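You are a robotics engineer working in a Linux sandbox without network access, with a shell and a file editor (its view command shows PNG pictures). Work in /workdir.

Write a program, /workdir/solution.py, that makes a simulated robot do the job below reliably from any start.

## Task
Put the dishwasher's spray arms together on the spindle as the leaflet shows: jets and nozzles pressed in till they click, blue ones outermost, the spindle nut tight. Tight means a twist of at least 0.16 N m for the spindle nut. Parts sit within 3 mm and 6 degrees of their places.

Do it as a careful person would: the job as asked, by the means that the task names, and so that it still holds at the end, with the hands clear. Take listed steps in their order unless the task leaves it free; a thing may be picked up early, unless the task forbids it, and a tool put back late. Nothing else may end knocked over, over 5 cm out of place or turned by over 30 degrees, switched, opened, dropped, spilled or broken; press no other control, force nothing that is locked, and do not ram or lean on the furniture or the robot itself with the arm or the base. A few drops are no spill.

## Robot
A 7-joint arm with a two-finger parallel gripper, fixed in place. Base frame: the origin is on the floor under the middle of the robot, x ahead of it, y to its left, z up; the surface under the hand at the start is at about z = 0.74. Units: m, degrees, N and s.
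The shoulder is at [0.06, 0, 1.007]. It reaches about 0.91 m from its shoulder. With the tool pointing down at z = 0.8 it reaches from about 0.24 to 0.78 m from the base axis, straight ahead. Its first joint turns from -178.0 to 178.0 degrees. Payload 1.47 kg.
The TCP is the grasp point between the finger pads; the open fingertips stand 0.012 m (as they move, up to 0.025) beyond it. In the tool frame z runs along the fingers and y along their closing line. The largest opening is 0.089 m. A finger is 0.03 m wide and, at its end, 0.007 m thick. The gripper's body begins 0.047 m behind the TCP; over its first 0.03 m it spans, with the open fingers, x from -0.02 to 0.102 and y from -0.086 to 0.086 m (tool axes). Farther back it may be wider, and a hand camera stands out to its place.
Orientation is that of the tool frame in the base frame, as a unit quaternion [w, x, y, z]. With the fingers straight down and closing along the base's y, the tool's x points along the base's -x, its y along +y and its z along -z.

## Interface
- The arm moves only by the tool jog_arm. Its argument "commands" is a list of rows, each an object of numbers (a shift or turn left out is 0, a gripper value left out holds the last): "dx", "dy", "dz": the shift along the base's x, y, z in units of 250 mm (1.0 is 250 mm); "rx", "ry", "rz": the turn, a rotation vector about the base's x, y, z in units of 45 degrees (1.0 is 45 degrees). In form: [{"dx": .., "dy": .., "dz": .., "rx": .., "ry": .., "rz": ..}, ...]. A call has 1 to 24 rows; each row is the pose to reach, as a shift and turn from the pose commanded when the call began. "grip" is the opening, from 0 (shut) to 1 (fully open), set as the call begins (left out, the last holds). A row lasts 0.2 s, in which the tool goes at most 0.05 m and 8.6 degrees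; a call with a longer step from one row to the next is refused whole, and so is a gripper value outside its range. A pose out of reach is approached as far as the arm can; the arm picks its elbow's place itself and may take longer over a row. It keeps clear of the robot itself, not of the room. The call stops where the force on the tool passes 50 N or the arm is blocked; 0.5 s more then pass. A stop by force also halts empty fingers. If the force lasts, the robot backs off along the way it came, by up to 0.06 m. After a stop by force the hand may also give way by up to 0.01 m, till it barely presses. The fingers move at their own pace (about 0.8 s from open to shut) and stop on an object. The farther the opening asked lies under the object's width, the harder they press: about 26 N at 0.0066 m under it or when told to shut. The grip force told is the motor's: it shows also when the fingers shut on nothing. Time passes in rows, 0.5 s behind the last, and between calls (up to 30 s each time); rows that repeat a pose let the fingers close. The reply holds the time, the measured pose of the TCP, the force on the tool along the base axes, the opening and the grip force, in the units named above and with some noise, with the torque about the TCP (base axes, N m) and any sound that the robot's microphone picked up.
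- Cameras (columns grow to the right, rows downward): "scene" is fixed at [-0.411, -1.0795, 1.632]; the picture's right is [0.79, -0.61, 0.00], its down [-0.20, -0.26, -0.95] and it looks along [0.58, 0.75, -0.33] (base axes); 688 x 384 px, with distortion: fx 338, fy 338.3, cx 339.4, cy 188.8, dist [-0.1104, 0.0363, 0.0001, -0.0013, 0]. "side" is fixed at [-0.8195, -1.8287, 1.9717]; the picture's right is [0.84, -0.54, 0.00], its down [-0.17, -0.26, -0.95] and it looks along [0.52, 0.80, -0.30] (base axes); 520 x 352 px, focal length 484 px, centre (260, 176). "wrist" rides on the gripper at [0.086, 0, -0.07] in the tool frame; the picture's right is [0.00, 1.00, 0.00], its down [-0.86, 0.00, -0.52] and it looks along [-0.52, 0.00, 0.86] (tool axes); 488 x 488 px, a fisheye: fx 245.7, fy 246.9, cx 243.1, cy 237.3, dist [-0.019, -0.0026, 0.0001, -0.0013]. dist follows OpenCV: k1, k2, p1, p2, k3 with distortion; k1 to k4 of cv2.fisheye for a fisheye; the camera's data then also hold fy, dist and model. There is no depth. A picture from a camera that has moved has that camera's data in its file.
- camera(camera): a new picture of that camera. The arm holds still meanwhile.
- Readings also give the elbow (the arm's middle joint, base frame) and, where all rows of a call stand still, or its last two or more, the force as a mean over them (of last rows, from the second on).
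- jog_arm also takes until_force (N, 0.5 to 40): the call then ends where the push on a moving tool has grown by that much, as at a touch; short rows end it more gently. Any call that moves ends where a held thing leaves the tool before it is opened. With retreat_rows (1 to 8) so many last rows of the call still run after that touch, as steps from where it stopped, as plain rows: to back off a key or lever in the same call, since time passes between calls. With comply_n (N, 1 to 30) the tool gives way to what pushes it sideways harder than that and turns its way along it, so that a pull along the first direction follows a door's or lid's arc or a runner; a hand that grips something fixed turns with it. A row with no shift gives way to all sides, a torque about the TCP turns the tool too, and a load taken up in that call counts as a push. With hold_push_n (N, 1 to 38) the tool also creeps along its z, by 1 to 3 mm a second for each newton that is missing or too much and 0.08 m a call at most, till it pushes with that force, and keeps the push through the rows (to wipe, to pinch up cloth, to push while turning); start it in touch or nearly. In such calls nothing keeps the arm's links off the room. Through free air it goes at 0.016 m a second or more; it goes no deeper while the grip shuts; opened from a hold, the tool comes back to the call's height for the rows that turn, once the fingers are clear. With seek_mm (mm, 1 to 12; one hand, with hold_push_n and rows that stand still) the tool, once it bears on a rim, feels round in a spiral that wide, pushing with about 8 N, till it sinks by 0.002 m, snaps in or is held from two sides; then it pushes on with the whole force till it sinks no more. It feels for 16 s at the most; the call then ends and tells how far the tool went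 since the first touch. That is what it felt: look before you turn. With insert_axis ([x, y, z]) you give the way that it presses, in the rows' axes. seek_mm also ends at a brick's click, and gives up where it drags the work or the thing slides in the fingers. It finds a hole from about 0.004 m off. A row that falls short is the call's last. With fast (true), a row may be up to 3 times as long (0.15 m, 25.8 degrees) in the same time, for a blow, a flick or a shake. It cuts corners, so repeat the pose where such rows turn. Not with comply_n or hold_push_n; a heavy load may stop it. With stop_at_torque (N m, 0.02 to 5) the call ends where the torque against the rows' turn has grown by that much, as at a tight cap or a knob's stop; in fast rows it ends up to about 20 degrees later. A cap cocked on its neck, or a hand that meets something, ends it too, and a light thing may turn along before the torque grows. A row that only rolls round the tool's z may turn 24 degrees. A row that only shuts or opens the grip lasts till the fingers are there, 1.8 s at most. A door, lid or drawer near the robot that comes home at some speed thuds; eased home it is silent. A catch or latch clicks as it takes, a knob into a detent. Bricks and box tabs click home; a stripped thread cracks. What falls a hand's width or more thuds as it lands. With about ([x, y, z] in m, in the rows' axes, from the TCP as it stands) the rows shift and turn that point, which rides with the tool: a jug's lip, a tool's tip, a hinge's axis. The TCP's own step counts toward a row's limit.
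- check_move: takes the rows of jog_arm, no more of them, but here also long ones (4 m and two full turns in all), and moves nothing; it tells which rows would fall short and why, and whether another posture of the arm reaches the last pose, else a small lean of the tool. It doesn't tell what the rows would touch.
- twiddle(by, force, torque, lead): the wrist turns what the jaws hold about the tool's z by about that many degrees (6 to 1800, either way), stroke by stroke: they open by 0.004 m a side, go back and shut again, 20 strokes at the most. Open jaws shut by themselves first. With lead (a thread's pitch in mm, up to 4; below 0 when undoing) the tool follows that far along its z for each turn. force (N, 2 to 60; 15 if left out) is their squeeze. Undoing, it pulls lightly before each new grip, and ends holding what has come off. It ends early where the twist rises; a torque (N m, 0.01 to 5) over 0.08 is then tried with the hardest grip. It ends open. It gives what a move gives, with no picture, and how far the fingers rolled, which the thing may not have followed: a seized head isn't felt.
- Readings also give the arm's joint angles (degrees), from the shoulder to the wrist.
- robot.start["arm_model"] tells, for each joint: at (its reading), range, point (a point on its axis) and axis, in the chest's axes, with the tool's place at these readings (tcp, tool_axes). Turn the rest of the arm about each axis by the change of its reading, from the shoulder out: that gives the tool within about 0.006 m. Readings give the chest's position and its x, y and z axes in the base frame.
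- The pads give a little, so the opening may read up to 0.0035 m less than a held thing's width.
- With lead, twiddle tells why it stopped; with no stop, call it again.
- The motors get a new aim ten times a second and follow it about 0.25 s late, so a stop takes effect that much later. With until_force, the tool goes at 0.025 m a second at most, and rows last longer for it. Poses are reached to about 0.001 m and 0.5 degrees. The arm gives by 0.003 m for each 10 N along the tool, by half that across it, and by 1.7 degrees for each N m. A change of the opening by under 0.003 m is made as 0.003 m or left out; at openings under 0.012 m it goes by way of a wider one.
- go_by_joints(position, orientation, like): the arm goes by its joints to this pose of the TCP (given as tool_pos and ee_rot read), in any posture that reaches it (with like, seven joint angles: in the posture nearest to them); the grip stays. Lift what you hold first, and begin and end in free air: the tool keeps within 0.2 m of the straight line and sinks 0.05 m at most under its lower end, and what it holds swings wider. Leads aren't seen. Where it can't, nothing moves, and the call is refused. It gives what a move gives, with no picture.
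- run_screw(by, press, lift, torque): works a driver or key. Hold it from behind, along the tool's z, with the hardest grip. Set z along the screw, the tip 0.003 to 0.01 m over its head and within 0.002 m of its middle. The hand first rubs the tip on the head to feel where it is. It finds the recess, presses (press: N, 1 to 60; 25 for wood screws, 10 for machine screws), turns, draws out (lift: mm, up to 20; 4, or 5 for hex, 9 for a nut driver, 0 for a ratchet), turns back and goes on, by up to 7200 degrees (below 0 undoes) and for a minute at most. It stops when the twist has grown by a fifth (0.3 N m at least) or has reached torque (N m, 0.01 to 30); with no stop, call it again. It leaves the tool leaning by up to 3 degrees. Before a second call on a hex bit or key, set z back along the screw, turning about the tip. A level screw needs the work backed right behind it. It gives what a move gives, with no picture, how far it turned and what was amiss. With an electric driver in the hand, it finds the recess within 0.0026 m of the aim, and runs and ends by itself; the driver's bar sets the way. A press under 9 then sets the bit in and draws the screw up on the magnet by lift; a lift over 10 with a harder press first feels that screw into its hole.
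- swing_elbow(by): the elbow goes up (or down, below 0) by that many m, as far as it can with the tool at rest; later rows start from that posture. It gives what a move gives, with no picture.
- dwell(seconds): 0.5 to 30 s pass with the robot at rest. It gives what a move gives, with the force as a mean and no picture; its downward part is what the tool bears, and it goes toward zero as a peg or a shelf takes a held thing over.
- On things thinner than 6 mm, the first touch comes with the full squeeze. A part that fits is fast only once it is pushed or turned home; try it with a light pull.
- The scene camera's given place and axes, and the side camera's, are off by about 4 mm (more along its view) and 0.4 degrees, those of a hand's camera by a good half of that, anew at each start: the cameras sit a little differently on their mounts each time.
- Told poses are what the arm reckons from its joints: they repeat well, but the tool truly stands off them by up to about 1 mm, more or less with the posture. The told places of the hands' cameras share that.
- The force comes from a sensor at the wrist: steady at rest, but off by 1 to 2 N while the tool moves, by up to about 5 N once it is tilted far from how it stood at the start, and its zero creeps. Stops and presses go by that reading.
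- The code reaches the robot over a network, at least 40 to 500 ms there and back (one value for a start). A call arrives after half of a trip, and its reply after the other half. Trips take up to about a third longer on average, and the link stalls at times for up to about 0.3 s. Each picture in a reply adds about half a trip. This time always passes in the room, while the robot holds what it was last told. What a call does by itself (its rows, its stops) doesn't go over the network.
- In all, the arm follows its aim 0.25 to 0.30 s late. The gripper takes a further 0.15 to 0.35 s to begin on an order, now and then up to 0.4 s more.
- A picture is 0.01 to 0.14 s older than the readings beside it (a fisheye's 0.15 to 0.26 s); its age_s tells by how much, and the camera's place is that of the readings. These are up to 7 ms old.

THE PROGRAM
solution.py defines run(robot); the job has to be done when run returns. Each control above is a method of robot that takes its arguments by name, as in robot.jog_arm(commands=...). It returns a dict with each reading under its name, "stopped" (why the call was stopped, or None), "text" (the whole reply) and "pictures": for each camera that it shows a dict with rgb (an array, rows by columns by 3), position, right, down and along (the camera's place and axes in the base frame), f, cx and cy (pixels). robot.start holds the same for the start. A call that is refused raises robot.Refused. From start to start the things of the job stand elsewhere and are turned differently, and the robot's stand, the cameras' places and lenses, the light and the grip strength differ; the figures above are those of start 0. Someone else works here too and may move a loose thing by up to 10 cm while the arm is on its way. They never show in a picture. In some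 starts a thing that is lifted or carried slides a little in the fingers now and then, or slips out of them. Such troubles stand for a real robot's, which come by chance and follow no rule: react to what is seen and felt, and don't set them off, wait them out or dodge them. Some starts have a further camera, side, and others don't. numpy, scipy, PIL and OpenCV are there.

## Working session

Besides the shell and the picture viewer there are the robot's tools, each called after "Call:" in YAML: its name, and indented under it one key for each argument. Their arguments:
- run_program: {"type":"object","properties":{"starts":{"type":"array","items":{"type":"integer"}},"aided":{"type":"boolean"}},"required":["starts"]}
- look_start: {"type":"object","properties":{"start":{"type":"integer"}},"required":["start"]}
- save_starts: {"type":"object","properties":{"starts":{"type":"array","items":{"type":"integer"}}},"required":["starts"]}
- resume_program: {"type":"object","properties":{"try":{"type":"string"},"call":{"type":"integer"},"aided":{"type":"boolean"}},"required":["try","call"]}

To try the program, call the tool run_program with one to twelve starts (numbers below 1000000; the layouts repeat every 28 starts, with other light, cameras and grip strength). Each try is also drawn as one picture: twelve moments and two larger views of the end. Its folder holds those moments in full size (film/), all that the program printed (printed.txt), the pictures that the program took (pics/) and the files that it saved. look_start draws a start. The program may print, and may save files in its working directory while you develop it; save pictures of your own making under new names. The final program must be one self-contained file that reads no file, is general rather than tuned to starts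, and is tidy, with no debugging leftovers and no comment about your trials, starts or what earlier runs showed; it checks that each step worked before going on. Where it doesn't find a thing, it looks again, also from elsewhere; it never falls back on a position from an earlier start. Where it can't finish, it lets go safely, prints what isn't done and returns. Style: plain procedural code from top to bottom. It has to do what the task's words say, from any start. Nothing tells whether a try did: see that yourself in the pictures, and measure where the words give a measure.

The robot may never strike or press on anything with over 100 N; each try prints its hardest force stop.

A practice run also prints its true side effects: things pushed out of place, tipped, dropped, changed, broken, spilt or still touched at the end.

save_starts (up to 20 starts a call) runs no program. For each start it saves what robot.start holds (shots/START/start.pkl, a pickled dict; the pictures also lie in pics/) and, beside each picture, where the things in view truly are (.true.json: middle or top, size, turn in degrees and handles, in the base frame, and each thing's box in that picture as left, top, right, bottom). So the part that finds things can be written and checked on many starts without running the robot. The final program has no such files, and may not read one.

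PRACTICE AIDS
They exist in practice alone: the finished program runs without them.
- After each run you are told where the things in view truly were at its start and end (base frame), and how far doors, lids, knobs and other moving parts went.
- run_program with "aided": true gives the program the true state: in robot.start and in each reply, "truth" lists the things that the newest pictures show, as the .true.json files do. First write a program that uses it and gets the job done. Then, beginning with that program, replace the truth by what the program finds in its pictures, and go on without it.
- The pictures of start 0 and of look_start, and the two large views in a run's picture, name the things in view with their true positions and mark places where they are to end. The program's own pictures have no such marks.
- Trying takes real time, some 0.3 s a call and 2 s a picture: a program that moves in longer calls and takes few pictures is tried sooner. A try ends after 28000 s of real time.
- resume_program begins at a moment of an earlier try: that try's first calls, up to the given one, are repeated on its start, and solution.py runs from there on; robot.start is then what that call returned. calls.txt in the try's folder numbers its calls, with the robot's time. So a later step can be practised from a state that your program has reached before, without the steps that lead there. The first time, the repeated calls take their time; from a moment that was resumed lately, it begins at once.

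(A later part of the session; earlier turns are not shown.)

```bash
cd /workdir && sed -n 1,480p solution.py
```

```text
"""Assembles the dishwasher's spray arms on their spindle, guided by the wrist camera and the wrist's force."""
import itertools

import cv2
import numpy as np
from scipy import ndimage
from scipy.spatial.transform import Rotation

MM = 0.001
TABLE = 0.74
EYE3 = np.eye(3)
X, Y, Z = EYE3


class Trouble(Exception):
    """A step that did not work out."""


class Refusal(Trouble):
    """An order that the robot did not take, or could not follow to its end."""


# ---------------------------------------------------------------- geometry

def unit(v):
    return v / np.maximum(np.linalg.norm(v, axis=-1, keepdims=True), 1e-12)


def norm(v):
    return np.linalg.norm(v, axis=-1)


def rot(axis, degrees):
    """Rotation matrices about the x (0), y (1) or z (2) axis."""
    angle = np.radians(np.asarray(degrees, float))
    i, j = (axis + 1) % 3, (axis + 2) % 3
    R = np.zeros(angle.shape + (3, 3))
    R[..., axis, axis] = 1
    R[..., i, i] = R[..., j, j] = np.cos(angle)
    R[..., j, i], R[..., i, j] = np.sin(angle), -np.sin(angle)
    return R


def turned(vector):
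    return Rotation.from_rotvec(vector, degrees=True).as_matrix()


def turn_of(R):
    return Rotation.from_matrix(R).as_rotvec(degrees=True)


def heading(v):
    return float(np.degrees(np.arctan2(v[1], v[0])))


def angle_between(a, b):
    return float(np.degrees(np.arccos(np.clip(unit(a) @ unit(b), -1, 1))))


def wrapped(degrees):
    return (degrees + 180) % 360 - 180


def tool(yaw, pitch=0.0, roll=0.0):
    """The tool pointing down with its camera toward yaw; pitch leans the fingers that way too."""
    return rot(2, yaw) @ rot(0, roll) @ rot(1, 180 - pitch) @ rot(2, 180)


def lying(yaw, tilt=0.0):
    """A jet on its side with its stem toward yaw, raised by tilt."""
    return rot(2, yaw) @ rot(1, -90 - tilt)


# ---------------------------------------------------------------- the arm's joints

SHOULDER = np.array([0.06, 0, 1.007])
UPPER_ARM, FOREARM, HAND = np.array([[0.0525, 0, 0.293], [-0.0775, 0, 0.3425], [-0.076, 0, 0.2468]])
LOWEST, HIGHEST = np.array([[-175, -116, -175, -3, -175, -95, -175], [175, 118, 175, 181, 175, 178, 175]])


def forward(q):
    """The TCP, the tool's axes and balls' centres along the forearm, for joint angles q."""
    upper = rot(2, q[..., 0]) @ rot(1, q[..., 1]) @ rot(2, q[..., 2])
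    fore = upper @ rot(1, q[..., 3])
    hand = fore @ rot(2, q[..., 4]) @ rot(1, q[..., 5])
    elbow = SHOULDER + upper @ UPPER_ARM
    wrist = elbow + fore @ FOREARM
    back, across = -0.07 * fore[..., 2], 0.05 * hand[..., 1]
    links = [wrist, wrist + across, wrist - across, wrist + back, wrist + 2 * back, wrist + 3 * back, (wrist + 3 * back + elbow) / 2, elbow]
    return wrist + hand @ HAND, hand @ rot(2, q[..., 6] + 180), np.stack(links, -2)


def postures(p, R):
    """All joint angles that reach a pose, with the last joint taken in small steps."""
    q7 = np.arange(-171.0, 172, 3)
    hand = R @ rot(2, -q7 - 180)
    span = p - hand @ HAND - SHOULDER
    a, b = norm(UPPER_ARM), norm(FOREARM)
    cosine = (norm(span) ** 2 - a * a - b * b) / (2 * a * b)
    q4 = np.degrees(np.arccos(np.clip(cosine, -1, 1)) + np.arctan2(UPPER_ARM[0], UPPER_ARM[2]) - np.arctan2(FOREARM[0], FOREARM[2]))
    bend = rot(1, q4)
    chord, n = unit(UPPER_ARM + bend @ FOREARM), unit(span)
    own = np.stack([chord, np.cross(Y, chord), np.broadcast_to(Y, chord.shape)], -1)
    fore = np.einsum('nij,ni->nj', own, bend[:, :, 2])
    along = np.sum(hand[:, :, 1] * n, 1)
    u = unit(hand[:, :, 1] - along[:, None] * n)
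    k = -fore[:, 0] * along / (fore[:, 1] * np.sqrt(np.maximum(1 - along ** 2, 1e-12)) + 1e-15)
    found = []
    for side in (1, -1):
        m = k[:, None] * u + side * np.sqrt(np.maximum(1 - k * k, 0))[:, None] * np.cross(n, u)
        upper = np.stack([n, m, np.cross(n, m)], -1) @ own.transpose(0, 2, 1)
        rest = (upper @ bend).transpose(0, 2, 1) @ hand
        for s in (1, -1):
            q = np.degrees([np.arctan2(s * upper[:, 1, 2], s * upper[:, 0, 2]), s * np.arccos(np.clip(upper[:, 2, 2], -1, 1)),
                            np.arctan2(s * upper[:, 2, 1], -s * upper[:, 2, 0]), np.radians(q4),
                            np.arctan2(-rest[:, 0, 1], rest[:, 1, 1]), np.arctan2(-rest[:, 2, 0], rest[:, 2, 2]), np.radians(q7)])
            found.append(q.T[(np.abs(cosine) < 1) & (np.abs(k) < 1)])
    q = np.concatenate(found)
    return q[np.all((q > LOWEST) & (q < HIGHEST), 1)]


def arm_gap(q, among):
    return clearance(forward(q)[2], np.array([50, 45, 45, 55, 55, 55, 60, 70]) * MM, among)


def best_posture(p, R, among, near=None, pull=1 / 150):
    """The posture for a pose that keeps best clear of joint limits, straight joints and the room, and its strain."""
    q = postures(p, R)
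    if not len(q):
        return None, np.inf
    room = np.minimum(q - LOWEST, HIGHEST - q)
    room[:, 3] = np.minimum(q[:, 3] + 2, room[:, 3] + 15)
    strain = (np.sum((np.maximum(45 - room, 0) / 20) ** 2, 1) + (np.maximum(30 - np.abs(q[:, 5]), 0) / 12) ** 2
              + (np.maximum(50 - q[:, 3], 0) / 8) ** 2 + (q[:, 2] / 70) ** 2 + (q[:, 0] / 120) ** 2 + 1.5 * (q[:, 5] < 0)
              + (np.minimum(forward(q)[2][:, -1, 0] - 0.03, 0) / 0.025) ** 2)
    detour = np.zeros(len(q)) if near is None else norm(q - near) * pull
    few = np.argsort(strain + detour)[:30]
    q, strain, detour = q[few], strain[few], detour[few]
    strain = strain + (np.maximum(0.035 - arm_gap(q, among), 0) / 0.007) ** 2
    best = (strain + detour).argmin()
    return q[best], float(strain[best])


# ---------------------------------------------------------------- what stands where

WORLD = {}
WIDEST = 0.0888


def tip_of(width):
    """How far the fingertips stand beyond the TCP at this opening."""
    return np.sqrt(0.055 ** 2 - (width / 2 - 0.009) ** 2) - 0.030


def corners(low, high):
    return np.array([[x, y, z] for x in (low[0], high[0]) for y in (low[1], high[1]) for z in (low[2], high[2])])


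def block(centre, half, R=EYE3):
    return np.array(centre, float), R, np.array(half, float), 0.0


def drum(p, R, radius, bottom, top):
    return p + R[:, 2] * (top + bottom) / 2, R, np.array([0, 0, (top - bottom) / 2]), radius


def hull_of(solid, margin=0.0):
    centre, R, half, radius = solid
    half = half + margin
    if radius:
        return centre + np.vstack([circle(s * half[2] * Z, radius + margin, 16)[:, :3] for s in (1, -1)]) @ R.T
    return centre + corners(-half, half) @ R.T


def solids_of(part):
    kind, p, R = part['kind'], part['p'], part['R']
    if kind in ARMS:
        arm = ARMS[kind]
        body = block(p + R[:, 2] * arm['deck'] * MM / 2, np.array([arm['reach'], arm['side'] + 0.5, arm['deck'] / 2]) * MM, R)
        heads = [drum(p + R @ hole, R, 0.009, 0, 0.014) for hole in part.get('filled', ())]
        return [body, drum(p, R, arm['hub'] * MM, 0, arm['top'] * MM)] + heads
    profile = PROFILES[kind]
    return [drum(p, R, max(r0, r1) * MM, h0 * MM, h1 * MM) for (r0, h0), (r1, h1) in zip(profile, profile[1:]) if h1 > h0]


def solids(without=()):
    """Everything that the hand has to keep clear of."""
    parts = [part for part in WORLD['parts'] if not any(part is other for other in without)]
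    return [*WORLD['fixed'].values(), *WORLD['strange'], *(solid for part in parts for solid in solids_of(part))]


def clearance(points, radii, among):
    """The least gap between sets of balls and the given solids, as far as it is under some centimetres."""
    least = np.full(points.shape[:-2], 0.05)
    low, high = points.reshape(-1, 3).min(0), points.reshape(-1, 3).max(0)
    for centre, R, half, radius in among:
        if np.any(np.maximum(low - centre, centre - high) - np.abs(R) @ half > radius + np.max(radii) + 0.05):
            continue
        d = np.abs((points - centre) @ R) - half
        flat = np.hypot(np.maximum(d[..., 0], 0), np.maximum(d[..., 1], 0)) + np.minimum(np.maximum(d[..., 0], d[..., 1]), 0) - radius
        gap = np.hypot(np.maximum(flat, 0), np.maximum(d[..., 2], 0)) + np.minimum(np.maximum(flat, d[..., 2]), 0)
        least = np.minimum(least, (gap - radii).min(-1))
    return least


def hand_balls(width):
    """Balls that fill the hand, as x, y, z and radius in the tool's frame; the bulky parts with some room to spare."""
    tip, half, balls = tip_of(width) / MM, width / 2 / MM, []
    for s in (1, -1):
        balls += [(x, s * (half + 3.5), tip - z, 3.5) for x in np.linspace(-12.5, 12.5, 6) for z in (3.5, 8, 13, 19, 26, 33)]
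        balls += [(x, s * (half + y), tip - 0.5, 0.5) for x in (-15, 15) for y in (0.5, 6.5)]
        balls += [(x * (13 - r), s * (half + y), tip - z, r) for x in (-1, 0, 1) for y, z, r in ((7, 7, 4.2), (7, 14, 6.5), (8, 24, 8), (9, 34, 9))]
        balls += [(x, s * (half + y), tip - z, r) for x in (-8, 0, 8) for y, z, r in ((11, 46, 11), (25, 61, 13))]
        balls += [(0, s * (half + 27), tip - 75, 18)] + [(x, s * (0.85 * half + 39), tip - 80, 10) for x in (-10, 10)]
        balls += [(-50, s * 12, z, 7) for z in (-83, -97, -111)]
    balls += [(x, y, -55, 10) for x in (-12, 12, 22) for y in (-12, 0, 12)]
    balls += [(0, y, -66, 25) for y in (-40, -20, 0, 20, 40)] + [(0, y, -93, 36) for y in (-25, 0, 25)]
    balls += [(0, 0, -125, 47), (0, 0, -160, 52), (0, 0, -200, 52), (0, 0, -245, 56), (90, 0, -78, 30), (60, 0, -105, 24), (-38, 0, -97, 19)]
    return np.array(balls) * MM


def part_balls(part):
    balls = []
    for centre, R, half, radius in solids_of(part):
        size = radius or half[1]
        balls += [np.r_[centre + x * R[:, 0], size] for x in np.linspace(-1, 1, int(half[0] / 0.008) + 1) * max(half[0] - size, 0)]
    return np.array(balls)


def hand_gap(p, R, balls, among):
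    return clearance(p[..., None, :] + balls[:, :3] @ np.swapaxes(R, -1, -2), balls[:, 3], among)


# ---------------------------------------------------------------- the camera

def project(view, points):
    x, y, z = np.moveaxis((points - view['eye']) @ view['axes'].T, -1, 0)
    r = np.hypot(x, y) + 1e-12
    t = np.arctan2(r, z)
    k, tt = view['dist'], t * t
    scale = t * (1 + tt * (k[0] + tt * (k[1] + tt * (k[2] + tt * k[3])))) / r
    return np.stack([view['cx'] + view['f'] * scale * x, view['cy'] + view['fy'] * scale * y], -1)


def sample(image, pixels, method=cv2.INTER_LINEAR):
    return cv2.remap(image, pixels.astype(np.float32), None, method)


def circle(centre, radius, count=24):
    """Points of a level circle, each with its tangent."""
    spokes = rot(2, np.arange(count) * 360 / count)
    return np.hstack([centre + radius * spokes[:, :, 0], spokes[:, :, 1]])


def stroke(a, b, count):
    """Points of a straight edge, each with its tangent."""
    a, b = np.array(a, float), np.array(b, float)
    along = (np.arange(count)[:, None] + 0.5) / count
    return np.hstack([a + along * (b - a), np.tile(unit(b - a), (count, 1))])


def outline(kind, eye):
    """The edges of a part that show from eye, in the part's own frame."""
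    if kind in WIRES:
        return WIRES[kind]
    profile, rims = np.array(PROFILES[kind]) * MM, np.array(RIMS.get(kind, ())) * MM
    edges = [circle(h * Z, r, 24 if r < 0.02 else 48) for r, h in profile]
    for (r0, h0), (r1, h1) in zip(profile, profile[1:]):
        graze = (r0 + (r1 - r0) * (eye[2] - h0) / max(h1 - h0, 1e-9)) / max(norm(eye[:2]), 1e-9)
        if h1 > h0 and abs(graze) < 1:
            for side in (1, -1):
                spoke = rot(2, heading(eye) + side * np.degrees(np.arccos(graze)))[:, 0]
                edges.append(stroke(r0 * spoke + h0 * Z, r1 * spoke + h1 * Z, min(int((h1 - h0) / 0.0015) + 1, 20)))

    def meets(points, distances):
        ray = points[:, None, :3] + unit(eye - points[:, :3])[:, None] * distances[:, None]
        girth = np.interp(ray[..., 2], profile[:, 1] + 1e-8 * np.arange(len(profile)), profile[:, 0], 0, 0)
        return (norm(ray[..., :2]) < girth - 1e-5).any(1)

    edges = np.vstack(edges)
    edges = np.vstack([edges[~meets(edges, -np.geomspace(1e-4, 0.003, 6))]]
                      + [circle(h * Z, r, 24 if r < 0.02 else 48) for r, h in rims if eye[2] > h + 0.02])
    return edges[~meets(edges, np.geomspace(1e-4, 0.15, 50))]


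def find_edges(view, edges, reach):
    """For each expected edge point the nearest clear edge in the picture: its place, normal and weight."""
    pixels = project(view, edges[:, :3])
    along = unit(project(view, edges[:, :3] + 1e-4 * edges[:, 3:]) - pixels)
    normal = along[:, ::-1] * [1, -1]
    steps = np.arange(-reach - 0.75, reach + 0.76, 0.25)
    grid = pixels[:, None] + steps[:, None] * normal[:, None]
    colour = sum(sample(view['rgb'], grid + s * along[:, None], cv2.INTER_CUBIC) for s in (-0.7, 0, 0.7)) / 3
    slope, steps = norm(colour[:, 4:] - colour[:, :-4]), steps[3:-3]
    before, here, after = slope[:, :-2], slope[:, 1:-1], slope[:, 2:]
    merit = here * (here >= before) * (here > after) * np.exp(-0.7 * (steps / reach) ** 2)
    best = np.arange(len(edges)), merit.argmax(1)
    offset = steps[best[1]] + np.clip((before - after) / (8 * (before - 2 * here + after) - 1e-9), -0.2, 0.2)[best]
    weight = np.clip((here[best] - 4) / 14, 0, 1) * (merit[best] > 0)
    seen = sample(view['clear'], pixels[None])[0] > 0.99
    return pixels + offset[:, None] * normal, normal, weight * seen, seen


def shifts(size, *directions):
    return [np.r_[size * np.asarray(d, float), 0, 0, 0] for d in directions]


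def turns(size, *axes):
    return [np.r_[0, 0, 0, size * np.asarray(a, float)] for a in axes]


def fit(kind, p, R, views, freedoms, reaches=(3, 2, 1.5, 1.5)):
    """Moves a part's outline onto the pictures' edges, along freedoms that are scaled to their likely size.

    Returns the pose and the share of the outline that the pictures bear out.
    """
    basis, x = np.array(freedoms), np.zeros(len(freedoms))

    def placed(amounts):
        move = amounts @ basis
        return p + move[:3], turned(move[3:]) @ R

    def misses(amounts):
        at, turn = placed(amounts)
        return np.concatenate([np.sum((project(v, at + own @ turn.T) - spot) * normal, 1) for v, own, spot, normal in found])

    for reach in reaches:
        at, turn = placed(x)
        found, weights, seen = [], [], 0
        for view in views:
            own = outline(kind, (view['eye'] - at) @ turn)
            spot, normal, weight, shown = find_edges(view, np.hstack([at + own[:, :3] @ turn.T, own[:, 3:] @ turn.T]), reach)
            found.append((view, own[:, :3], spot, normal))
            weights.append(weight)
            seen += shown.sum()
        weights, miss = np.concatenate(weights), misses(x)
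        slopes = np.stack([(misses(x + 0.01 * e) - miss) / 0.01 for e in np.eye(len(x))], 1)
        step = np.zeros(len(x))
        for spread in (0.7, 0.4, 0.25, 0.2, 0.2):
            trust = weights / (1 + ((miss + slopes @ step) / (spread * reach)) ** 2) ** 2 / 0.5 ** 2
            step = -np.linalg.solve(slopes.T * trust @ slopes + np.eye(len(x)), slopes.T * trust @ miss + x)
        x = x + step
    return *placed(x), float(weights @ (np.abs(miss + slopes @ step) < 0.7) / max(seen, 12))


# ---------------------------------------------------------------- the shapes (mm, upright, from the face that they seat on)

JET = [(3.4, -10), (4.8, -8.3), (4.8, 0), (9, 0), (9, 12), (7, 14)]
PROFILES = {
    'grey jet': JET,
    'blue jet': JET,
    'nozzle': [(2.5, -10), (3.8, -8.3), (3.8, 0), (7.5, 0), (7.5, 11), (5.5, 13)],
    'ring': [(18, 0), (18, 10)],
    'spacer': [(12, 0), (12, 24)],
    'nut': [(16, 0), (16, 18)],
    'spindle': [(45, 0), (45, 7), (20, 7), (20, 35), (6, 35), (6, 112), (4, 112), (4, 126)],
}
RIMS = {'ring': [(18, 10), (6.7, 10)], 'spacer': [(12, 24), (6.7, 24)], 'nut': [(4.5, 18)],
        'grey jet': [(7, 14), (2.2, 14)], 'blue jet': [(7, 14), (2.2, 14)], 'nozzle': [(5.5, 13), (1.8, 13)],
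        'spindle': [(45, 7), (20, 35), (4, 126)]}
PLUGS = ('grey jet', 'blue jet', 'nozzle')
ARMS = {
    'wide arm': dict(reach=180, side=18, deck=18, hub=17, top=24, bore=5.15, holes=(50, 100, 150), rings=(150,), head=(7, 14), tips=0.07),
    'narrow arm': dict(reach=155, side=12, deck=14, hub=11, top=18, bore=4.2, holes=(60, 125), rings=(), head=(5.5, 13), tips=0.097),
}
COUNTS = {'ring': 1, 'wide arm': 1, 'grey jet': 4, 'blue jet': 2, 'spacer': 1, 'narrow arm': 1, 'nozzle': 4, 'nut': 1}
RACK_HOLES = [np.array([x, y, 16]) * MM for x in range(-100, 101, 50) for y in (-25, 25)]


def in_metres(edges):
    return np.vstack(edges) * [MM, MM, MM, 1, 1, 1]


def frame(x, y, z, long, short):
    return ([stroke([-x, s * y, z], [x, s * y, z], long) for s in (1, -1)]
            + [stroke([s * x, -y, z], [s * x, y, z], short) for s in (1, -1)])


def holes_of(kind):
    return [np.array([side * x, 0, ARMS[kind]['deck']]) * MM for x in ARMS[kind]['holes'] for side in (1, -1)]


def arm_edges(kind, filled=()):
    """The edges on top of an arm, with a head in place of each hole that is filled."""
    arm = ARMS[kind]
    edges = frame(arm['reach'] - 12, arm['side'], arm['deck'], 50, 10) + [circle(arm['top'] * Z, r) for r in (arm['hub'], 6.7)]
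    for hole in holes_of(kind):
        radius, height = arm['head'] if any(norm(hole - other) < MM for other in filled) else (arm['bore'], 0)
        edges += [circle(hole / MM + height * Z, radius)] + [circle(hole / MM, 12.4)] * (round(abs(hole[0]) / MM) in arm['rings'])
    return in_metres(edges)


WIRES = {kind: arm_edges(kind) for kind in ARMS}
WIRES['rack'] = in_metres(frame(125, 45, 16, 50, 20) + [circle(hole / MM, 6.1, 12) for hole in RACK_HOLES])
WIRES['foot'] = in_metres([circle(7 * Z, 45, 90)])
WIRES['leaflet foot'] = in_metres([stroke([0, -210, 4], [0, 210, 4], 100)])
WIRES['leaflet'] = in_metres([stroke([0, -200, 0], [0, 200, 0], 40)] + [stroke([0, y, 5], [0, y, 200], 40) for y in (-210, 210)])


# ---------------------------------------------------------------- pictures

CAMERA_AT = np.array([0.0857, 0, -0.0695])
CAMERA_AXES = np.array([Y, -rot(1, -31.13)[:, 0], rot(1, -31.13)[:, 2]])


def blot(mask, view, points):
    """Blanks what the hull of the points covers in a picture."""
    hull = cv2.convexHull(np.clip(project(view, points), -2000, 2000).astype(np.float32))
    cv2.fillConvexPoly(mask, np.round(hull * 8).astype(np.int32), 0, cv2.LINE_8, 3)


def make_view(picture, p, width):
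    """A wrist picture with its corrected place, and masks of what the lens and the fingers leave free."""
    R = np.array([picture['right'], picture['down'], picture['along']]).T @ CAMERA_AXES
    view = {key: picture[key] for key in ('f', 'fy', 'cx', 'cy', 'dist')}
    view.update(rgb=picture['rgb'].astype(np.float32), p=p, R=R, eye=p + R @ WORLD['eye'], axes=WORLD['axes'] @ R.T)
    rows, columns = np.indices(view['rgb'].shape[:2])
    view['open'] = ((np.hypot(columns - view['cx'], rows - view['cy']) < 250) & (rows < 380)).astype(np.float32)
    view['clear'] = view['open'].copy()
    half, tip = width / 2 / MM, tip_of(width) / MM
    for s in (1, -1):
        for low, high in (((-16, half - 1, tip - 42), (18, half + 8, tip - 1)), ((-10, half, tip - 45), (12, half + 13, tip - 14)),
                          ((-18, half - 2, -45), (20, half + 20, tip - 37)), ((-18, 5, -50), (20, half + 45, tip - 50))):
            blot(view['clear'], view, p + corners(low, high) * [MM, s * MM, MM] @ R.T)
    for solid in solids_of(WORLD['held']) if WORLD['held'] else ():
        blot(view['clear'], view, p + hull_of(solid, 0.002) @ R.T)
    return view


def finger_edges(width):
    half, tip, edges = width / 2 / MM, tip_of(width) / MM, []
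    for s in (1, -1):
        edges += [stroke([-10, s * half, tip - 1.8], [12, s * half, tip - 1.8], 14),
                  stroke([-13.9, s * half, tip - 7], [-13.9, s * half, tip - 32], 14),
                  stroke([16.5, s * (half + 6.8), tip - 4], [16.5, s * (half + 6.8), tip - 16], 12),
                  stroke([16.5, s * (half + 3.2), tip - 2.9], [16.5, s * (half + 5.8), tip - 2.9], 6)]
    return in_metres(edges)


def calibrate(views, width):
    """Finds how the camera sits on its mount, from where the open fingers show in its pictures."""
    WIRES['fingers'] = finger_edges(width)
    seen = [dict(v, eye=np.zeros(3), axes=CAMERA_AXES, clear=v['open']) for v in views]
    p, R, support = fit('fingers', -CAMERA_AT, EYE3, seen, shifts(2 * MM, X, Y, Z) + turns(0.15, X, Y, Z), (9, 7, 5, 3, 2, 1.5, 1.5))
    if support < 0.5:
        raise Trouble('the fingers do not show clearly in the wrist camera')
    WORLD['eye'], WORLD['axes'] = -p @ R, CAMERA_AXES @ R


def level_grid(low, high, step, z):
    x, y = np.meshgrid(np.arange(low[0], high[0], step), np.arange(low[1], high[1], step), indexing='ij')
    return np.stack([x, y, np.full_like(x, z)], -1)


def worth(view, points):
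    """How much a picture tells about these points: more from near by and from straight above."""
    away = view['eye'] - points
    steep = away[..., 2] / norm(away)
    return np.clip(steep - 0.45, 0, 1) * steep * (0.3 / np.maximum(norm(away), 0.15)) ** 2


def edge_field(views, grid):
    """The edges that the pictures show on a level grid, each as a complex number: its strength and twice its direction."""
    field, total = 0, 0.02
    for view in views:
        pixels = project(view, grid)
        flat = sample(view['rgb'], pixels)
        slope = cv2.Sobel(flat, -1, 0, 1) + 1j * cv2.Sobel(flat, -1, 1, 0)
        weight = worth(view, grid) * cv2.erode(sample(view['clear'], pixels), np.ones((5, 5)))
        field = field + weight * (slope ** 2).sum(2) / ((np.abs(slope) ** 2).sum(2) + 50 ** 2)
        total = total + weight
    return field / total


def search(kind, views, low, high, yaws, avoid=()):
    """The best match of a flat outline with the edges in all the pictures, among places from low to high."""
    wire, step = WIRES[kind], 2 * MM
    rim = int(norm(wire[:, :2]).max() / step) + 2
    grid = level_grid(np.array(low) - rim * step, np.array(high) + rim * step, step, TABLE + np.median(wire[:, 2]))
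    field = (edge_field(views, grid) * (clearance(grid[..., None, :], 0, avoid) > 0.004)).astype(np.complex64)
```

```bash
cd /workdir && sed -n 480,930p solution.py
```

```text
    field = (edge_field(views, grid) * (clearance(grid[..., None, :], 0, avoid) > 0.004)).astype(np.complex64)
    best = (-1, None, None)
    for yaw in yaws:
        R = rot(2, yaw)
        stencil = np.zeros((2 * rim + 1, 2 * rim + 1), np.complex64)
        cells = np.round(wire[:, :3] @ R.T / step).astype(int) + rim
        np.add.at(stencil, (cells[:, 0], cells[:, 1]), -(wire[:, 3:] @ R.T @ [1, 1j, 0]) ** 2 / len(wire))
        score = sum(cv2.matchTemplate(part(field).copy(), part(stencil).copy(), cv2.TM_CCORR) for part in (np.real, np.imag))
        i, j = np.unravel_index(score.argmax(), score.shape)
        if score[i, j] > best[0]:
            best = (float(score[i, j]), np.r_[grid[i + rim, j + rim, :2], TABLE], R)
    return best


def on_rack(points):
    centre, R, half, _ = WORLD['fixed']['rack']
    return centre - half * Z + points @ R.T


def top_under(spot):
    """The height of the table, or of the rack, under a spot."""
    rack = WORLD['fixed']['rack']
    return TABLE + RACK_HOLES[0][2] * (clearance(np.r_[spot[:2], rack[0][2]][None], 0, [rack]) < 0)


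def tints(view):
    """How red, blue, brass-coloured and dark each pixel is, beside the table's own colour. On the yellow rack, brass is what stands out."""
    if 'tints' not in view:
        logs = np.log(cv2.GaussianBlur(view['rgb'], (0, 0), 0.6) + 10)
        light = logs.mean(2)
        plain = (view['clear'] > 0) & (np.ptp(logs, axis=2) < 0.3)
        plain &= light >= np.percentile(light[plain], 30)
        r, g, b = np.moveaxis(logs - np.median(logs[plain], 0), -1, 0)
        span = int(0.05 * view['f'] / (view['eye'][2] - TABLE)) | 1
        lit = np.minimum(cv2.morphologyEx(light, cv2.MORPH_CLOSE, np.ones((span, span))), np.percentile(light[plain], 70))
        red, blue = np.clip((r - g - np.maximum(g - b, 0) / 2 - 0.1) / 0.15, 0, 1), np.clip((b - r - 0.33) / 0.3, 0, 1)
        brass = np.clip((g - b - 0.1) / 0.3, 0, 1) * np.clip((r - g + 0.25) / 0.15, 0, 1) * (1 - red)
        off_rack = np.ones_like(light)
        blot(off_rack, view, on_rack(WIRES['rack'][:, :3]))
        if not off_rack.all():
            brass *= np.maximum(off_rack, np.clip((norm(logs - np.median(logs[off_rack == 0], 0)) - 0.35) / 0.25, 0, 1))
        dull = np.clip((lit - light - 0.12) / 0.2, 0, 1) * (1 - np.maximum(np.maximum(red, blue), brass))
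        dull *= np.clip(np.maximum((b - r) / 0.1, (lit - light - 0.4) / 0.3), 0.3, 1)
        view['tints'] = dict(red=red, blue=blue, brass=brass, dull=dull)
    return view['tints']


TINTS = {'red': ('ring',), 'blue': ('blue jet',), 'brass': ('nozzle',), 'dull': ('grey jet', 'spacer', 'nut')}
TINT_OF = {kind: tint for tint, kinds in TINTS.items() for kind in kinds}


def ways_to_rest(kind, racked):
    """The turns in which a part can rest on a level top or in the rack's holes, each with the offset from its middle to its origin."""
    (_, bottom), *_, (_, top) = PROFILES[kind]
    if kind in PLUGS:
        ways = [EYE3, rot(0, 180)] + [lying(yaw) for yaw in range(0, 360, 15)]
    else:
        ways = [EYE3] + [lying(yaw) for yaw in range(0, 180, 15)]
    for R in ways:
        up = (top - bottom) / 2 if abs(R[2, 2]) > 0.5 else girth(kind) / 2 / MM
        yield R, (up * Z - R[:, 2] * (top + bottom) / 2) * MM
    if racked and kind in PLUGS:
        yield EYE3, np.zeros(3)
        yield from ((lying(yaw, 30), 0.008 * Z) for yaw in range(0, 360, 15))


def girth(kind):
    return 2 * MM * (ARMS[kind]['side'] if kind in ARMS else max(r for r, _ in PROFILES[kind]))


def cover(mask, grid, view, points, mark=1):
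    """Marks what the hull of the points covers of a level grid, as the picture has it."""
    ray = points - view['eye']
    ray[:, 2] = np.minimum(ray[:, 2], -0.02)
    cells = (view['eye'] + ray * (grid[0, 0, 2] - view['eye'][2]) / ray[:, 2:] - grid[0, 0])[:, 1::-1] / (grid[1, 0, 0] - grid[0, 0, 0])
    cv2.fillConvexPoly(mask, np.round(cv2.convexHull(cells.astype(np.float32)) * 8).astype(np.int32), mark, cv2.LINE_8, 3)


def silhouette(kind, p, R, view, grid):
    mask = np.zeros(grid.shape[:2], np.uint8)
    hoops = [p + circle(h * MM * Z, r * MM, 16)[:, :3] @ R.T for r, h in PROFILES[kind]]
    for pair in zip(hoops, hoops[1:]):
        cover(mask, grid, view, np.vstack(pair))
    return mask


def top_view(view, tint, grid):
    """A tint on a level grid, and where it counts: not on the hand, nor on a big thing that has this tint too."""
    hidden, pixels = np.zeros(grid.shape[:2], np.uint8), project(view, grid)
    big = [solid for name, solid in WORLD['fixed'].items() if name not in ('table', 'rack')]
    if tint == 'brass':
        cover(hidden, grid, view, hull_of(WORLD['fixed']['rack'], 0.001))
        cover(hidden, grid, view, on_rack(WIRES['rack'][:, :3] * [0.98, 0.95, 1]), 0)
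        big += [drum(on_rack(hole), EYE3, 0.0055, 0, 0) for hole in RACK_HOLES]
    big += [solid for part in WORLD['parts'] if part['kind'] in ARMS or part.get('mounted') for solid in solids_of(part)]
    for solid in big:
        cover(hidden, grid, view, hull_of(solid, 0.001))
    return sample(tints(view)[tint], pixels), sample(view['clear'], pixels) * (1 - hidden)


def identify(tint, spot, views):
    """The part of this tint, and its pose, whose silhouette best fills a patch of the pictures."""
    floor = np.r_[spot[:2], top_under(spot)]
    grid = level_grid(spot - 0.0405, spot + 0.0405, MM, floor[2] + 0.009)
    patches = [(view, *top_view(view, tint, grid)) for view in views if worth(view, spot) > 0]
    patches = [(worth(view, spot) * counts[28:53, 28:53].mean() ** 2 + 1e-6, view, ((2 * flat - 1) * counts).astype(np.float32))
               for view, flat, counts in patches]
    patches = sorted(patches, key=lambda patch: -patch[0])[:2]
    found = []
    for kind in TINTS[tint]:
        guesses = []
        for R, offset in ways_to_rest(kind, floor[2] > TABLE):
            score = 0
            for share, view, patch in patches:
                inside = silhouette(kind, floor + offset, R, view, grid[9:-9, 9:-9])
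                stencil = 2 * inside.astype(np.float32) - cv2.dilate(inside, np.ones((7, 7)))
                score = score + share * cv2.matchTemplate(patch, stencil, cv2.TM_CCORR) / max(np.abs(stencil).sum(), 1)
            i, j = np.unravel_index(score.argmax(), score.shape)
            guesses.append((score[i, j] / sum(patch[0] for patch in patches), floor + offset + np.array([i - 9, j - 9, 0]) * MM, R))
        for match, p, R in sorted(guesses, key=lambda guess: -guess[0])[:4]:
            if match > 0.25:
                p, R, support = fit(kind, p, R, [patch[1] for patch in patches], resting_freedoms(kind, R))
                found.append(dict(kind=kind, p=p, R=R, support=support, merit=float(match) + support))
    return max(found, key=lambda part: part['merit'], default=None)


def resting_freedoms(kind, R):
    freedoms = shifts(3 * MM, X, Y) + shifts(0.3 * MM, Z)
    if kind in ARMS:
        return freedoms + turns(2, Z)
    return freedoms if abs(R[2, 2]) > 0.7 else freedoms + turns(10, Z) + turns(2, unit(np.cross(Z, R[:, 2])))


def middle_of(part):
    profile = PROFILES.get(part['kind'], [(0, 0)])
    return part['p'] + part['R'][:, 2] * (profile[0][1] + profile[-1][1]) / 2 * MM


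def small_parts(views, low, high):
    """The rings, sleeves, nuts, jets and nozzles that lie about between two corners, surest first."""
    grid, found, parts = level_grid(low, high, 2 * MM, TABLE + 0.009), [], []
    for tint in TINTS:
        mosaic, total = 0, 0.02
        for view in views:
            flat, counts = top_view(view, tint, grid)
            mosaic, total = mosaic + flat * counts * worth(view, grid), total + counts * worth(view, grid)
        mosaic = cv2.GaussianBlur(mosaic / total, (0, 0), 4.5 if tint in ('red', 'dull') else 2.5)
        peaks = np.argwhere((mosaic == ndimage.maximum_filter(mosaic, 9)) & (mosaic > 0.18))
        found += [identify(tint, grid[i, j], views) for i, j in peaks]
    for part in sorted(filter(None, found), key=lambda part: -part['merit']):
        middle = middle_of(part)
        if all(norm(middle - middle_of(other)) > 0.012 for other in parts) and clearance(middle[None], 0, WORLD['strange']) > -0.002:
            parts.append(part)
    return parts


# ---------------------------------------------------------------- moving

def listen(reply):
    """Notes the click of a jet or a nozzle going home, and the pop of one coming out again."""
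    heard = ' '.join(text for text in reply.get('text', '').split('\n') if text.startswith('heard'))
    WORLD['clicked'] = (WORLD['clicked'] or 'snap' in heard) and 'pop' not in heard
    return reply


def command(name, aim=None, **arguments):
    """Gives the robot one order and keeps its readings, and the pose that the next rows will count from."""
    robot = WORLD['robot']
    try:
        WORLD['now'] = reply = listen(getattr(robot, name)(**arguments))
    except robot.Refused as refusal:
        raise Refusal(f'the robot refused {name}: {refusal}') from None
    WORLD['aim'] = aim if aim and not reply['stopped'] else pose()
    return reply


def pose():
    w, x, y, z = WORLD['now']['ee_rot']
    return np.array(WORLD['now']['tool_pos']), Rotation.from_quat([x, y, z, w]).as_matrix()


def joints():
    return np.array(WORLD['now']['joint angles'])


def look():
    return make_view(listen(WORLD['robot'].camera(camera='wrist'))['pictures']['wrist'], pose()[0], WORLD['now']['width'])


def row(shift=np.zeros(3), turn=np.zeros(3)):
    return dict(zip(('dx', 'dy', 'dz', 'rx', 'ry', 'rz'), map(float, np.r_[shift / 0.25, turn / 45])))


def grip(width):
    return command('jog_arm', WORLD['aim'], commands=[row()], grip=float(np.clip(width / WIDEST, 0, 1)))['width']


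def line(p, R=None, step=0.04, **options):
    """Goes straight to a pose. With until_force a touch may end it early; then the answer is True."""
    R, corrected = WORLD['aim'][1] if R is None else R, False
    while True:
        start, facing = WORLD['aim']
        shift, turn = p - start, turn_of(R @ facing.T)
        needed = int(max(1, np.ceil(norm(shift) / step), np.ceil(norm(turn) / 8)))
        count = min(needed, 23)
        rows = [row(shift * i / needed, turn * i / needed) for i in [*range(1, count + 1), count]]
        aim = start + shift * count / needed, turned(turn * count / needed) @ facing
        stopped = command('jog_arm', aim, commands=rows, **options)['stopped']
        if stopped and 'until_force' in options and 'force' in stopped:
            return True
        error = norm(pose()[0] - aim[0])
        if stopped:
            raise Trouble(stopped)
        if error > (0.005 if corrected else 0.015) + 0.0015 * options.get('until_force', 0):
            WORLD['aim'] = pose()
            raise Refusal('the arm fell short of its aim')
        if error > 0.0018 and not corrected and not options:
            WORLD['aim'], corrected = pose(), True
        elif count == needed:
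            return False


def bear_down(rows, push, **options):
    """Runs rows while the tool pushes down with this much more than the wrist reads in free air."""
    return command('jog_arm', commands=rows, hold_push_n=float(np.clip(push + WORLD['unloaded'][2], 1, 38)), insert_axis=[0, 0, -1], **options)


def slide(by, push):
    """Shifts the tool sideways while it bears down, till it is there, sinks or is held back.

    Friction makes it lag, so it is led on by what it has really gone.
    """
    start, lead = pose()[0], WORLD['aim'][0] - pose()[0]
    for _ in range(5):
        rest, drag = (start + by - pose()[0]) * [1, 1, 0], (WORLD['unloaded'] - WORLD['now']['wrist_force']) @ unit(by)
        if norm(rest) < 0.5 * MM or pose()[0][2] < start[2] - 0.003 or drag > 3.2:
            break
        rest = unit(rest) * min(norm(rest), 0.003)
        count, lead = int(norm(rest) / 0.0007) + 1, lead + rest
        if bear_down([row(rest * min(i / count, 1)) for i in range(1, count + 3)], push)['stopped']:
            return
    command('jog_arm', commands=[row((pose()[0] - start - lead) * [1, 1, 0])] * 2)


def seek(push, width):
    """Bears down and feels round in a spiral till the held part sinks."""
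    bear_down([row()] * 2, push, seek_mm=width)


def by_joints(q):
    """Turns all joints evenly toward a posture, for as long as the tool stays near a straight line; True once it is there.

    A short way that the robot will not go by its joints is gone in a straight line.
    """
    for share in (1, 0.5, 0.25, 0.1):
        leg = joints() + share * (q - joints())
        path, (p, R, _) = forward(np.linspace(joints(), leg, 21))[0], forward(leg)
        bow = norm(path - np.linspace(path[0], p, 21)).max()
        if bow < 0.12 and path[:, 2].min() > min(path[0, 2], p[2]) - 0.03:
            x, y, z, w = map(float, Rotation.from_matrix(R).as_quat())
            try:
                stopped = command('go_by_joints', (p, R), position=p.tolist(), orientation=[w, x, y, z], like=leg.tolist())['stopped']
            except Refusal:
                if bow > 0.01 or norm(leg - joints()) > 45:
                    continue
                stopped = line(p, R)
            if stopped or norm(pose()[0] - p) > 0.01:
                raise Trouble(stopped or 'the arm fell short of its aim')
            return share == 1
    line(p, R)
    return False


def high_postures(a, b):
    """Postures scattered about the way between two others that hold the hand high and in front of the robot."""
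    chance = np.random.default_rng(0)
    q = np.clip(a + chance.random((400, 1)) * (b - a) + chance.normal(0, 30, (400, 7)), LOWEST + 15, HIGHEST - 15)
    p, _, links = forward(q)
    return q[(p[:, 2] > 1.0) & (p[:, 0] > 0.3) & (links[:, -1, 0] > SHOULDER[0])][:60]


def route(p, R, q, may_rise):
    """A way from here to a posture that keeps the arm, the hand and its load clear of everything, rising as far as it takes.

    Returns the place to rise to in a straight line, if any, and the postures to pass by the joints.
    """
    among, (start, turn), held, now = solids(), pose(), WORLD['held'], joints()
    hand = hand_balls(WORLD['now']['width'])
    balls = np.vstack([hand, part_balls(held)]) if held else hand

    def way_out(at, facing, near, height):
        if height < at[2] + 0.003:
            return near
        for inward in (0, 0.4, 1, 2):
            end = at + (height - at[2]) * (Z - inward * unit(at * [1, 1, 0]))
            posture = best_posture(end, facing, among, near, 1 / 10)[0]
            gaps = hand_gap(np.linspace(at, end, 15), facing, hand, among)
            if posture is not None and norm(posture - near) < 75 and posture[3] > min(near[3], 40) and gaps.min() > min(gaps[0], 0.004) - MM:
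                return posture
        return None

    def sweep_gap(a, b):
        path = np.linspace(a, b, int(np.abs(b - a).max() / 2) + 3)
        return min(hand_gap(*forward(path)[:2], balls, among).min(), arm_gap(path, among).min())

    heights = (0, 0.86, 0.9, 0.94, 1.0, 1.06)
    outs, ins = [way_out(start, turn, now, z * may_rise) for z in heights], [way_out(p, R, q, z) for z in heights]
    middle, tucked = (np.array([heading(start + p), lean, 0, 105 - lean, 0, 70, (now[6] + q[6]) / 2]) for lean in (15, -15))
    ends = sorted({(id(a), id(b)): (i + j, a, b) for i, a in enumerate(outs) for j, b in enumerate(ins)
                   if a is not None and b is not None}.values(), key=lambda end: end[0])
    ways = [(margin, [first, *via, last]) for margin, via in ((0.028, []), (0.028, [middle]), (0.028, [tucked]), (0.015, []), (0.015, [tucked]))
            for _, first, last in ends]
    ways += [(0.015, [first, via, ends[-1][2]]) for via in high_postures(now, tucked) for first in (now, ends[-1][1])]
    for margin, stops in ways:
        if all(sweep_gap(a, b) > margin for a, b in zip(stops, stops[1:])):
            return None if stops[0] is now else forward(stops[0])[0], stops[1:]
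    gaps = hand_gap(start + np.linspace(0, 0.04, 5)[:, None] * Z, turn, hand, among)
    if may_rise and start[2] < heights[-2] and gaps.min() > min(gaps[0] - MM, 0):
        return start + 0.04 * Z, []
    raise Trouble('there is no clear way')


def travel(p, R, q=None):
    """Goes to a pose in free air. The way is checked anew after each leg, as the arm has a say in its posture."""
    q = best_posture(p, R, solids(), joints())[0] if q is None else q
    if q is None:
        raise Trouble('a pose is out of reach')
    may_rise = True
    for _ in range(14):
        rise, stops = route(p, R, q, may_rise)
        if rise is not None:
            try:
                line(rise)
            except Refusal:
                may_rise = False
        elif by_joints(stops[0]) and len(stops) == 1:
            if stops[0] is not q:
                line(p, R)
            return
    raise Trouble('the arm does not get there')

# ---------------------------------------------------------------- choosing grasps

HOVER = 0.06
STRAIN = 9.0


def is_upright(part):
    return part['R'][2, 2] > 0.7


def is_lying(part):
    return abs(part['R'][2, 2]) < 0.7


def hull_of_part(part):
    return np.vstack([hull_of(solid) for solid in solids_of(part)])


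def floor_under(part):
    """The height that the fingertips have to stay above: that of the top under a part, or of a standing jet's collar."""
    return max(top_under(middle_of(part)), part['p'][2] * (part['kind'] in PLUGS and is_upright(part)))


def holds(part, skew):
    """Where the pads can meet a part: that point, the width there and the tool's heading."""
    kind, p, R = part['kind'], part['p'], part['R']
    if kind in ARMS:
        return [(p + R @ [x * MM, 0, ARMS[kind]['deck'] * 0.7 * MM], girth(kind), heading(R[:, 0]) + turn)
                for x in (0, 12, -12, 26, -26) for turn in (0, 180)]
    bottom, top = PROFILES[kind][0][1] * MM, PROFILES[kind][-1][1] * MM
    if not is_lying(part):
        return [(p + R[:, 2] * top * (0.7 if is_upright(part) else 0.35), girth(kind), yaw) for yaw in range(0, 360, 15)]
    yaw, middle = heading(R[:, 2]), middle_of(part)
    if skew:
        spans = [(turn, (hull_of_part(part) - middle) @ rot(2, turn)[:, 1]) for turn in range(0, 360, 6)]
        return [(middle + rot(2, turn)[:, 1] * (span.max() + span.min()) / 2, round(np.ptp(span), 3), turn) for turn, span in spans]
    return ([(p + R[:, 2] * (0.0066 if kind in PLUGS else top / 2), girth(kind), yaw + turn) for turn in (0, 180)]
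            + [(middle, top - bottom, yaw + turn) for turn in (90, 270)])


def fingertips(width):
    return corners((-0.0155, -width / 2 - 0.007, tip_of(width)), (0.0155, width / 2 + 0.007, tip_of(width)))


def lift_gap(p, R, width, among):
    """The least room that the hand has at this opening, between a grasp and hovering over it."""
    return np.min([hand_gap(p + z * Z, R, hand_balls(width), among) for z in (0, 0.01, 0.025, 0.04, HOVER)], 0)


def least_room():
    """The room that is asked for round the fingers: less of what was kept to spare, the more often a step has failed."""
    return 0.0008 - 0.0007 * np.clip(WORLD['failures'] - 1, 0, 4)


def grasps(part, among, skew):
    """Grasps that keep the fingers off everything else, each with its cost; the arm's reach is not yet weighed."""
    found, floor = [], floor_under(part)
    rolls = (0, 6, -6, 12, -12) if (part['kind'] in ARMS or is_lying(part)) and not skew else (0,)
    for spot, width, yaw in holds(part, skew):
        for pitch, roll, inset in itertools.product((-10, -5, 0, 12, 25, 38, 50) + (60,) * skew, rolls, (5, 10, 15, 25)):
            R = tool(yaw, pitch, roll)
            p = spot - R @ [(inset - 15) * MM, 0, tip_of(width)]
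            lowest = (p + fingertips(width + 0.004) @ R.T)[:, 2].min()
            depth = (lowest - floor - 0.001) / -R[2, 2]
            if depth > 0.0025:
                cost = (roll / 6) ** 2 + max(0.0055 - depth, 0) / 0.001 + (pitch / 60) ** 2 + abs(inset - 15) / 20
                if part['kind'] in ARMS:
                    cost += (norm((spot - part['p'])[:2]) / 0.02) ** 2
                found.append(dict(p=p + R[:, 2] * min(depth, 0.022), R=R, width=width, cost=cost, skew=skew))
    others, kept = [s for s in among if s is not WORLD['fixed']['table']], []
    for width in {g['width'] for g in found}:
        group = [g for g in found if g['width'] == width]
        p, R = np.array([g['p'] for g in group]), np.array([g['R'] for g in group])
        body = np.array([ball for ball in hand_balls(width) if ball[2] < -0.045])
        off_table = hand_gap(p, R, body, [WORLD['fixed']['table']]) > 0.004
        shut = lift_gap(p, R, width, others) + 0.001
        for play in (0.014, 0.007):
            gap = np.minimum(lift_gap(p, R, width + play, others), shut + 0.002 * (play > 0.01))
            kept += [dict(g, open=width + play, cost=g['cost'] + (play < 0.01) + (max(0.006 - room, 0) / 0.003) ** 2)
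                     for g, room, fine in zip(group, gap, off_table) if fine and room > (0.003 if play > 0.01 else least_room())]
    return sorted(kept, key=lambda g: g['cost'])


def strain_at(p, R, among, rise, near=None, limit=STRAIN):
    """The posture for hovering over a pose, and the strain of coming down from there."""
    q, high = best_posture(p + rise * Z, R, among, near)
    if high > limit:
        return None, np.inf
    low, strain = best_posture(p, R, among, q, 1 / 10)
    return (q, max(high, strain)) if strain <= limit and norm(low - q) < 60 else (None, np.inf)


def swing(a, b):
    """The least turn that takes direction a to b."""
    return turned(unit(np.cross(a, b)) * angle_between(a, b))


def gripped(part, p, R):
    """A part's pose in the frame of a tool that shuts on it at p, R: the pads centre it and turn it square."""
    held = dict(part, p=(part['p'] - p) @ R, R=R.T @ part['R'], down=-Z @ R)
    middle, side, axis = middle_of(held), held['R'][:, 1], held['R'][:, 2]
    if part['kind'] in ARMS:
        turn = swing(side, Y * np.sign(side[1]))
    else:
        turn = swing(axis, axis * [1, 0, 1] if abs(axis[1]) < 0.8 else Y * np.sign(axis[1]))
    return dict(held, p=middle * [1, 0, 1] + turn @ (held['p'] - middle), R=turn @ held['R'])


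def hand_for(held, p, R):
    """The tool's pose that brings a held part to p, R."""
```

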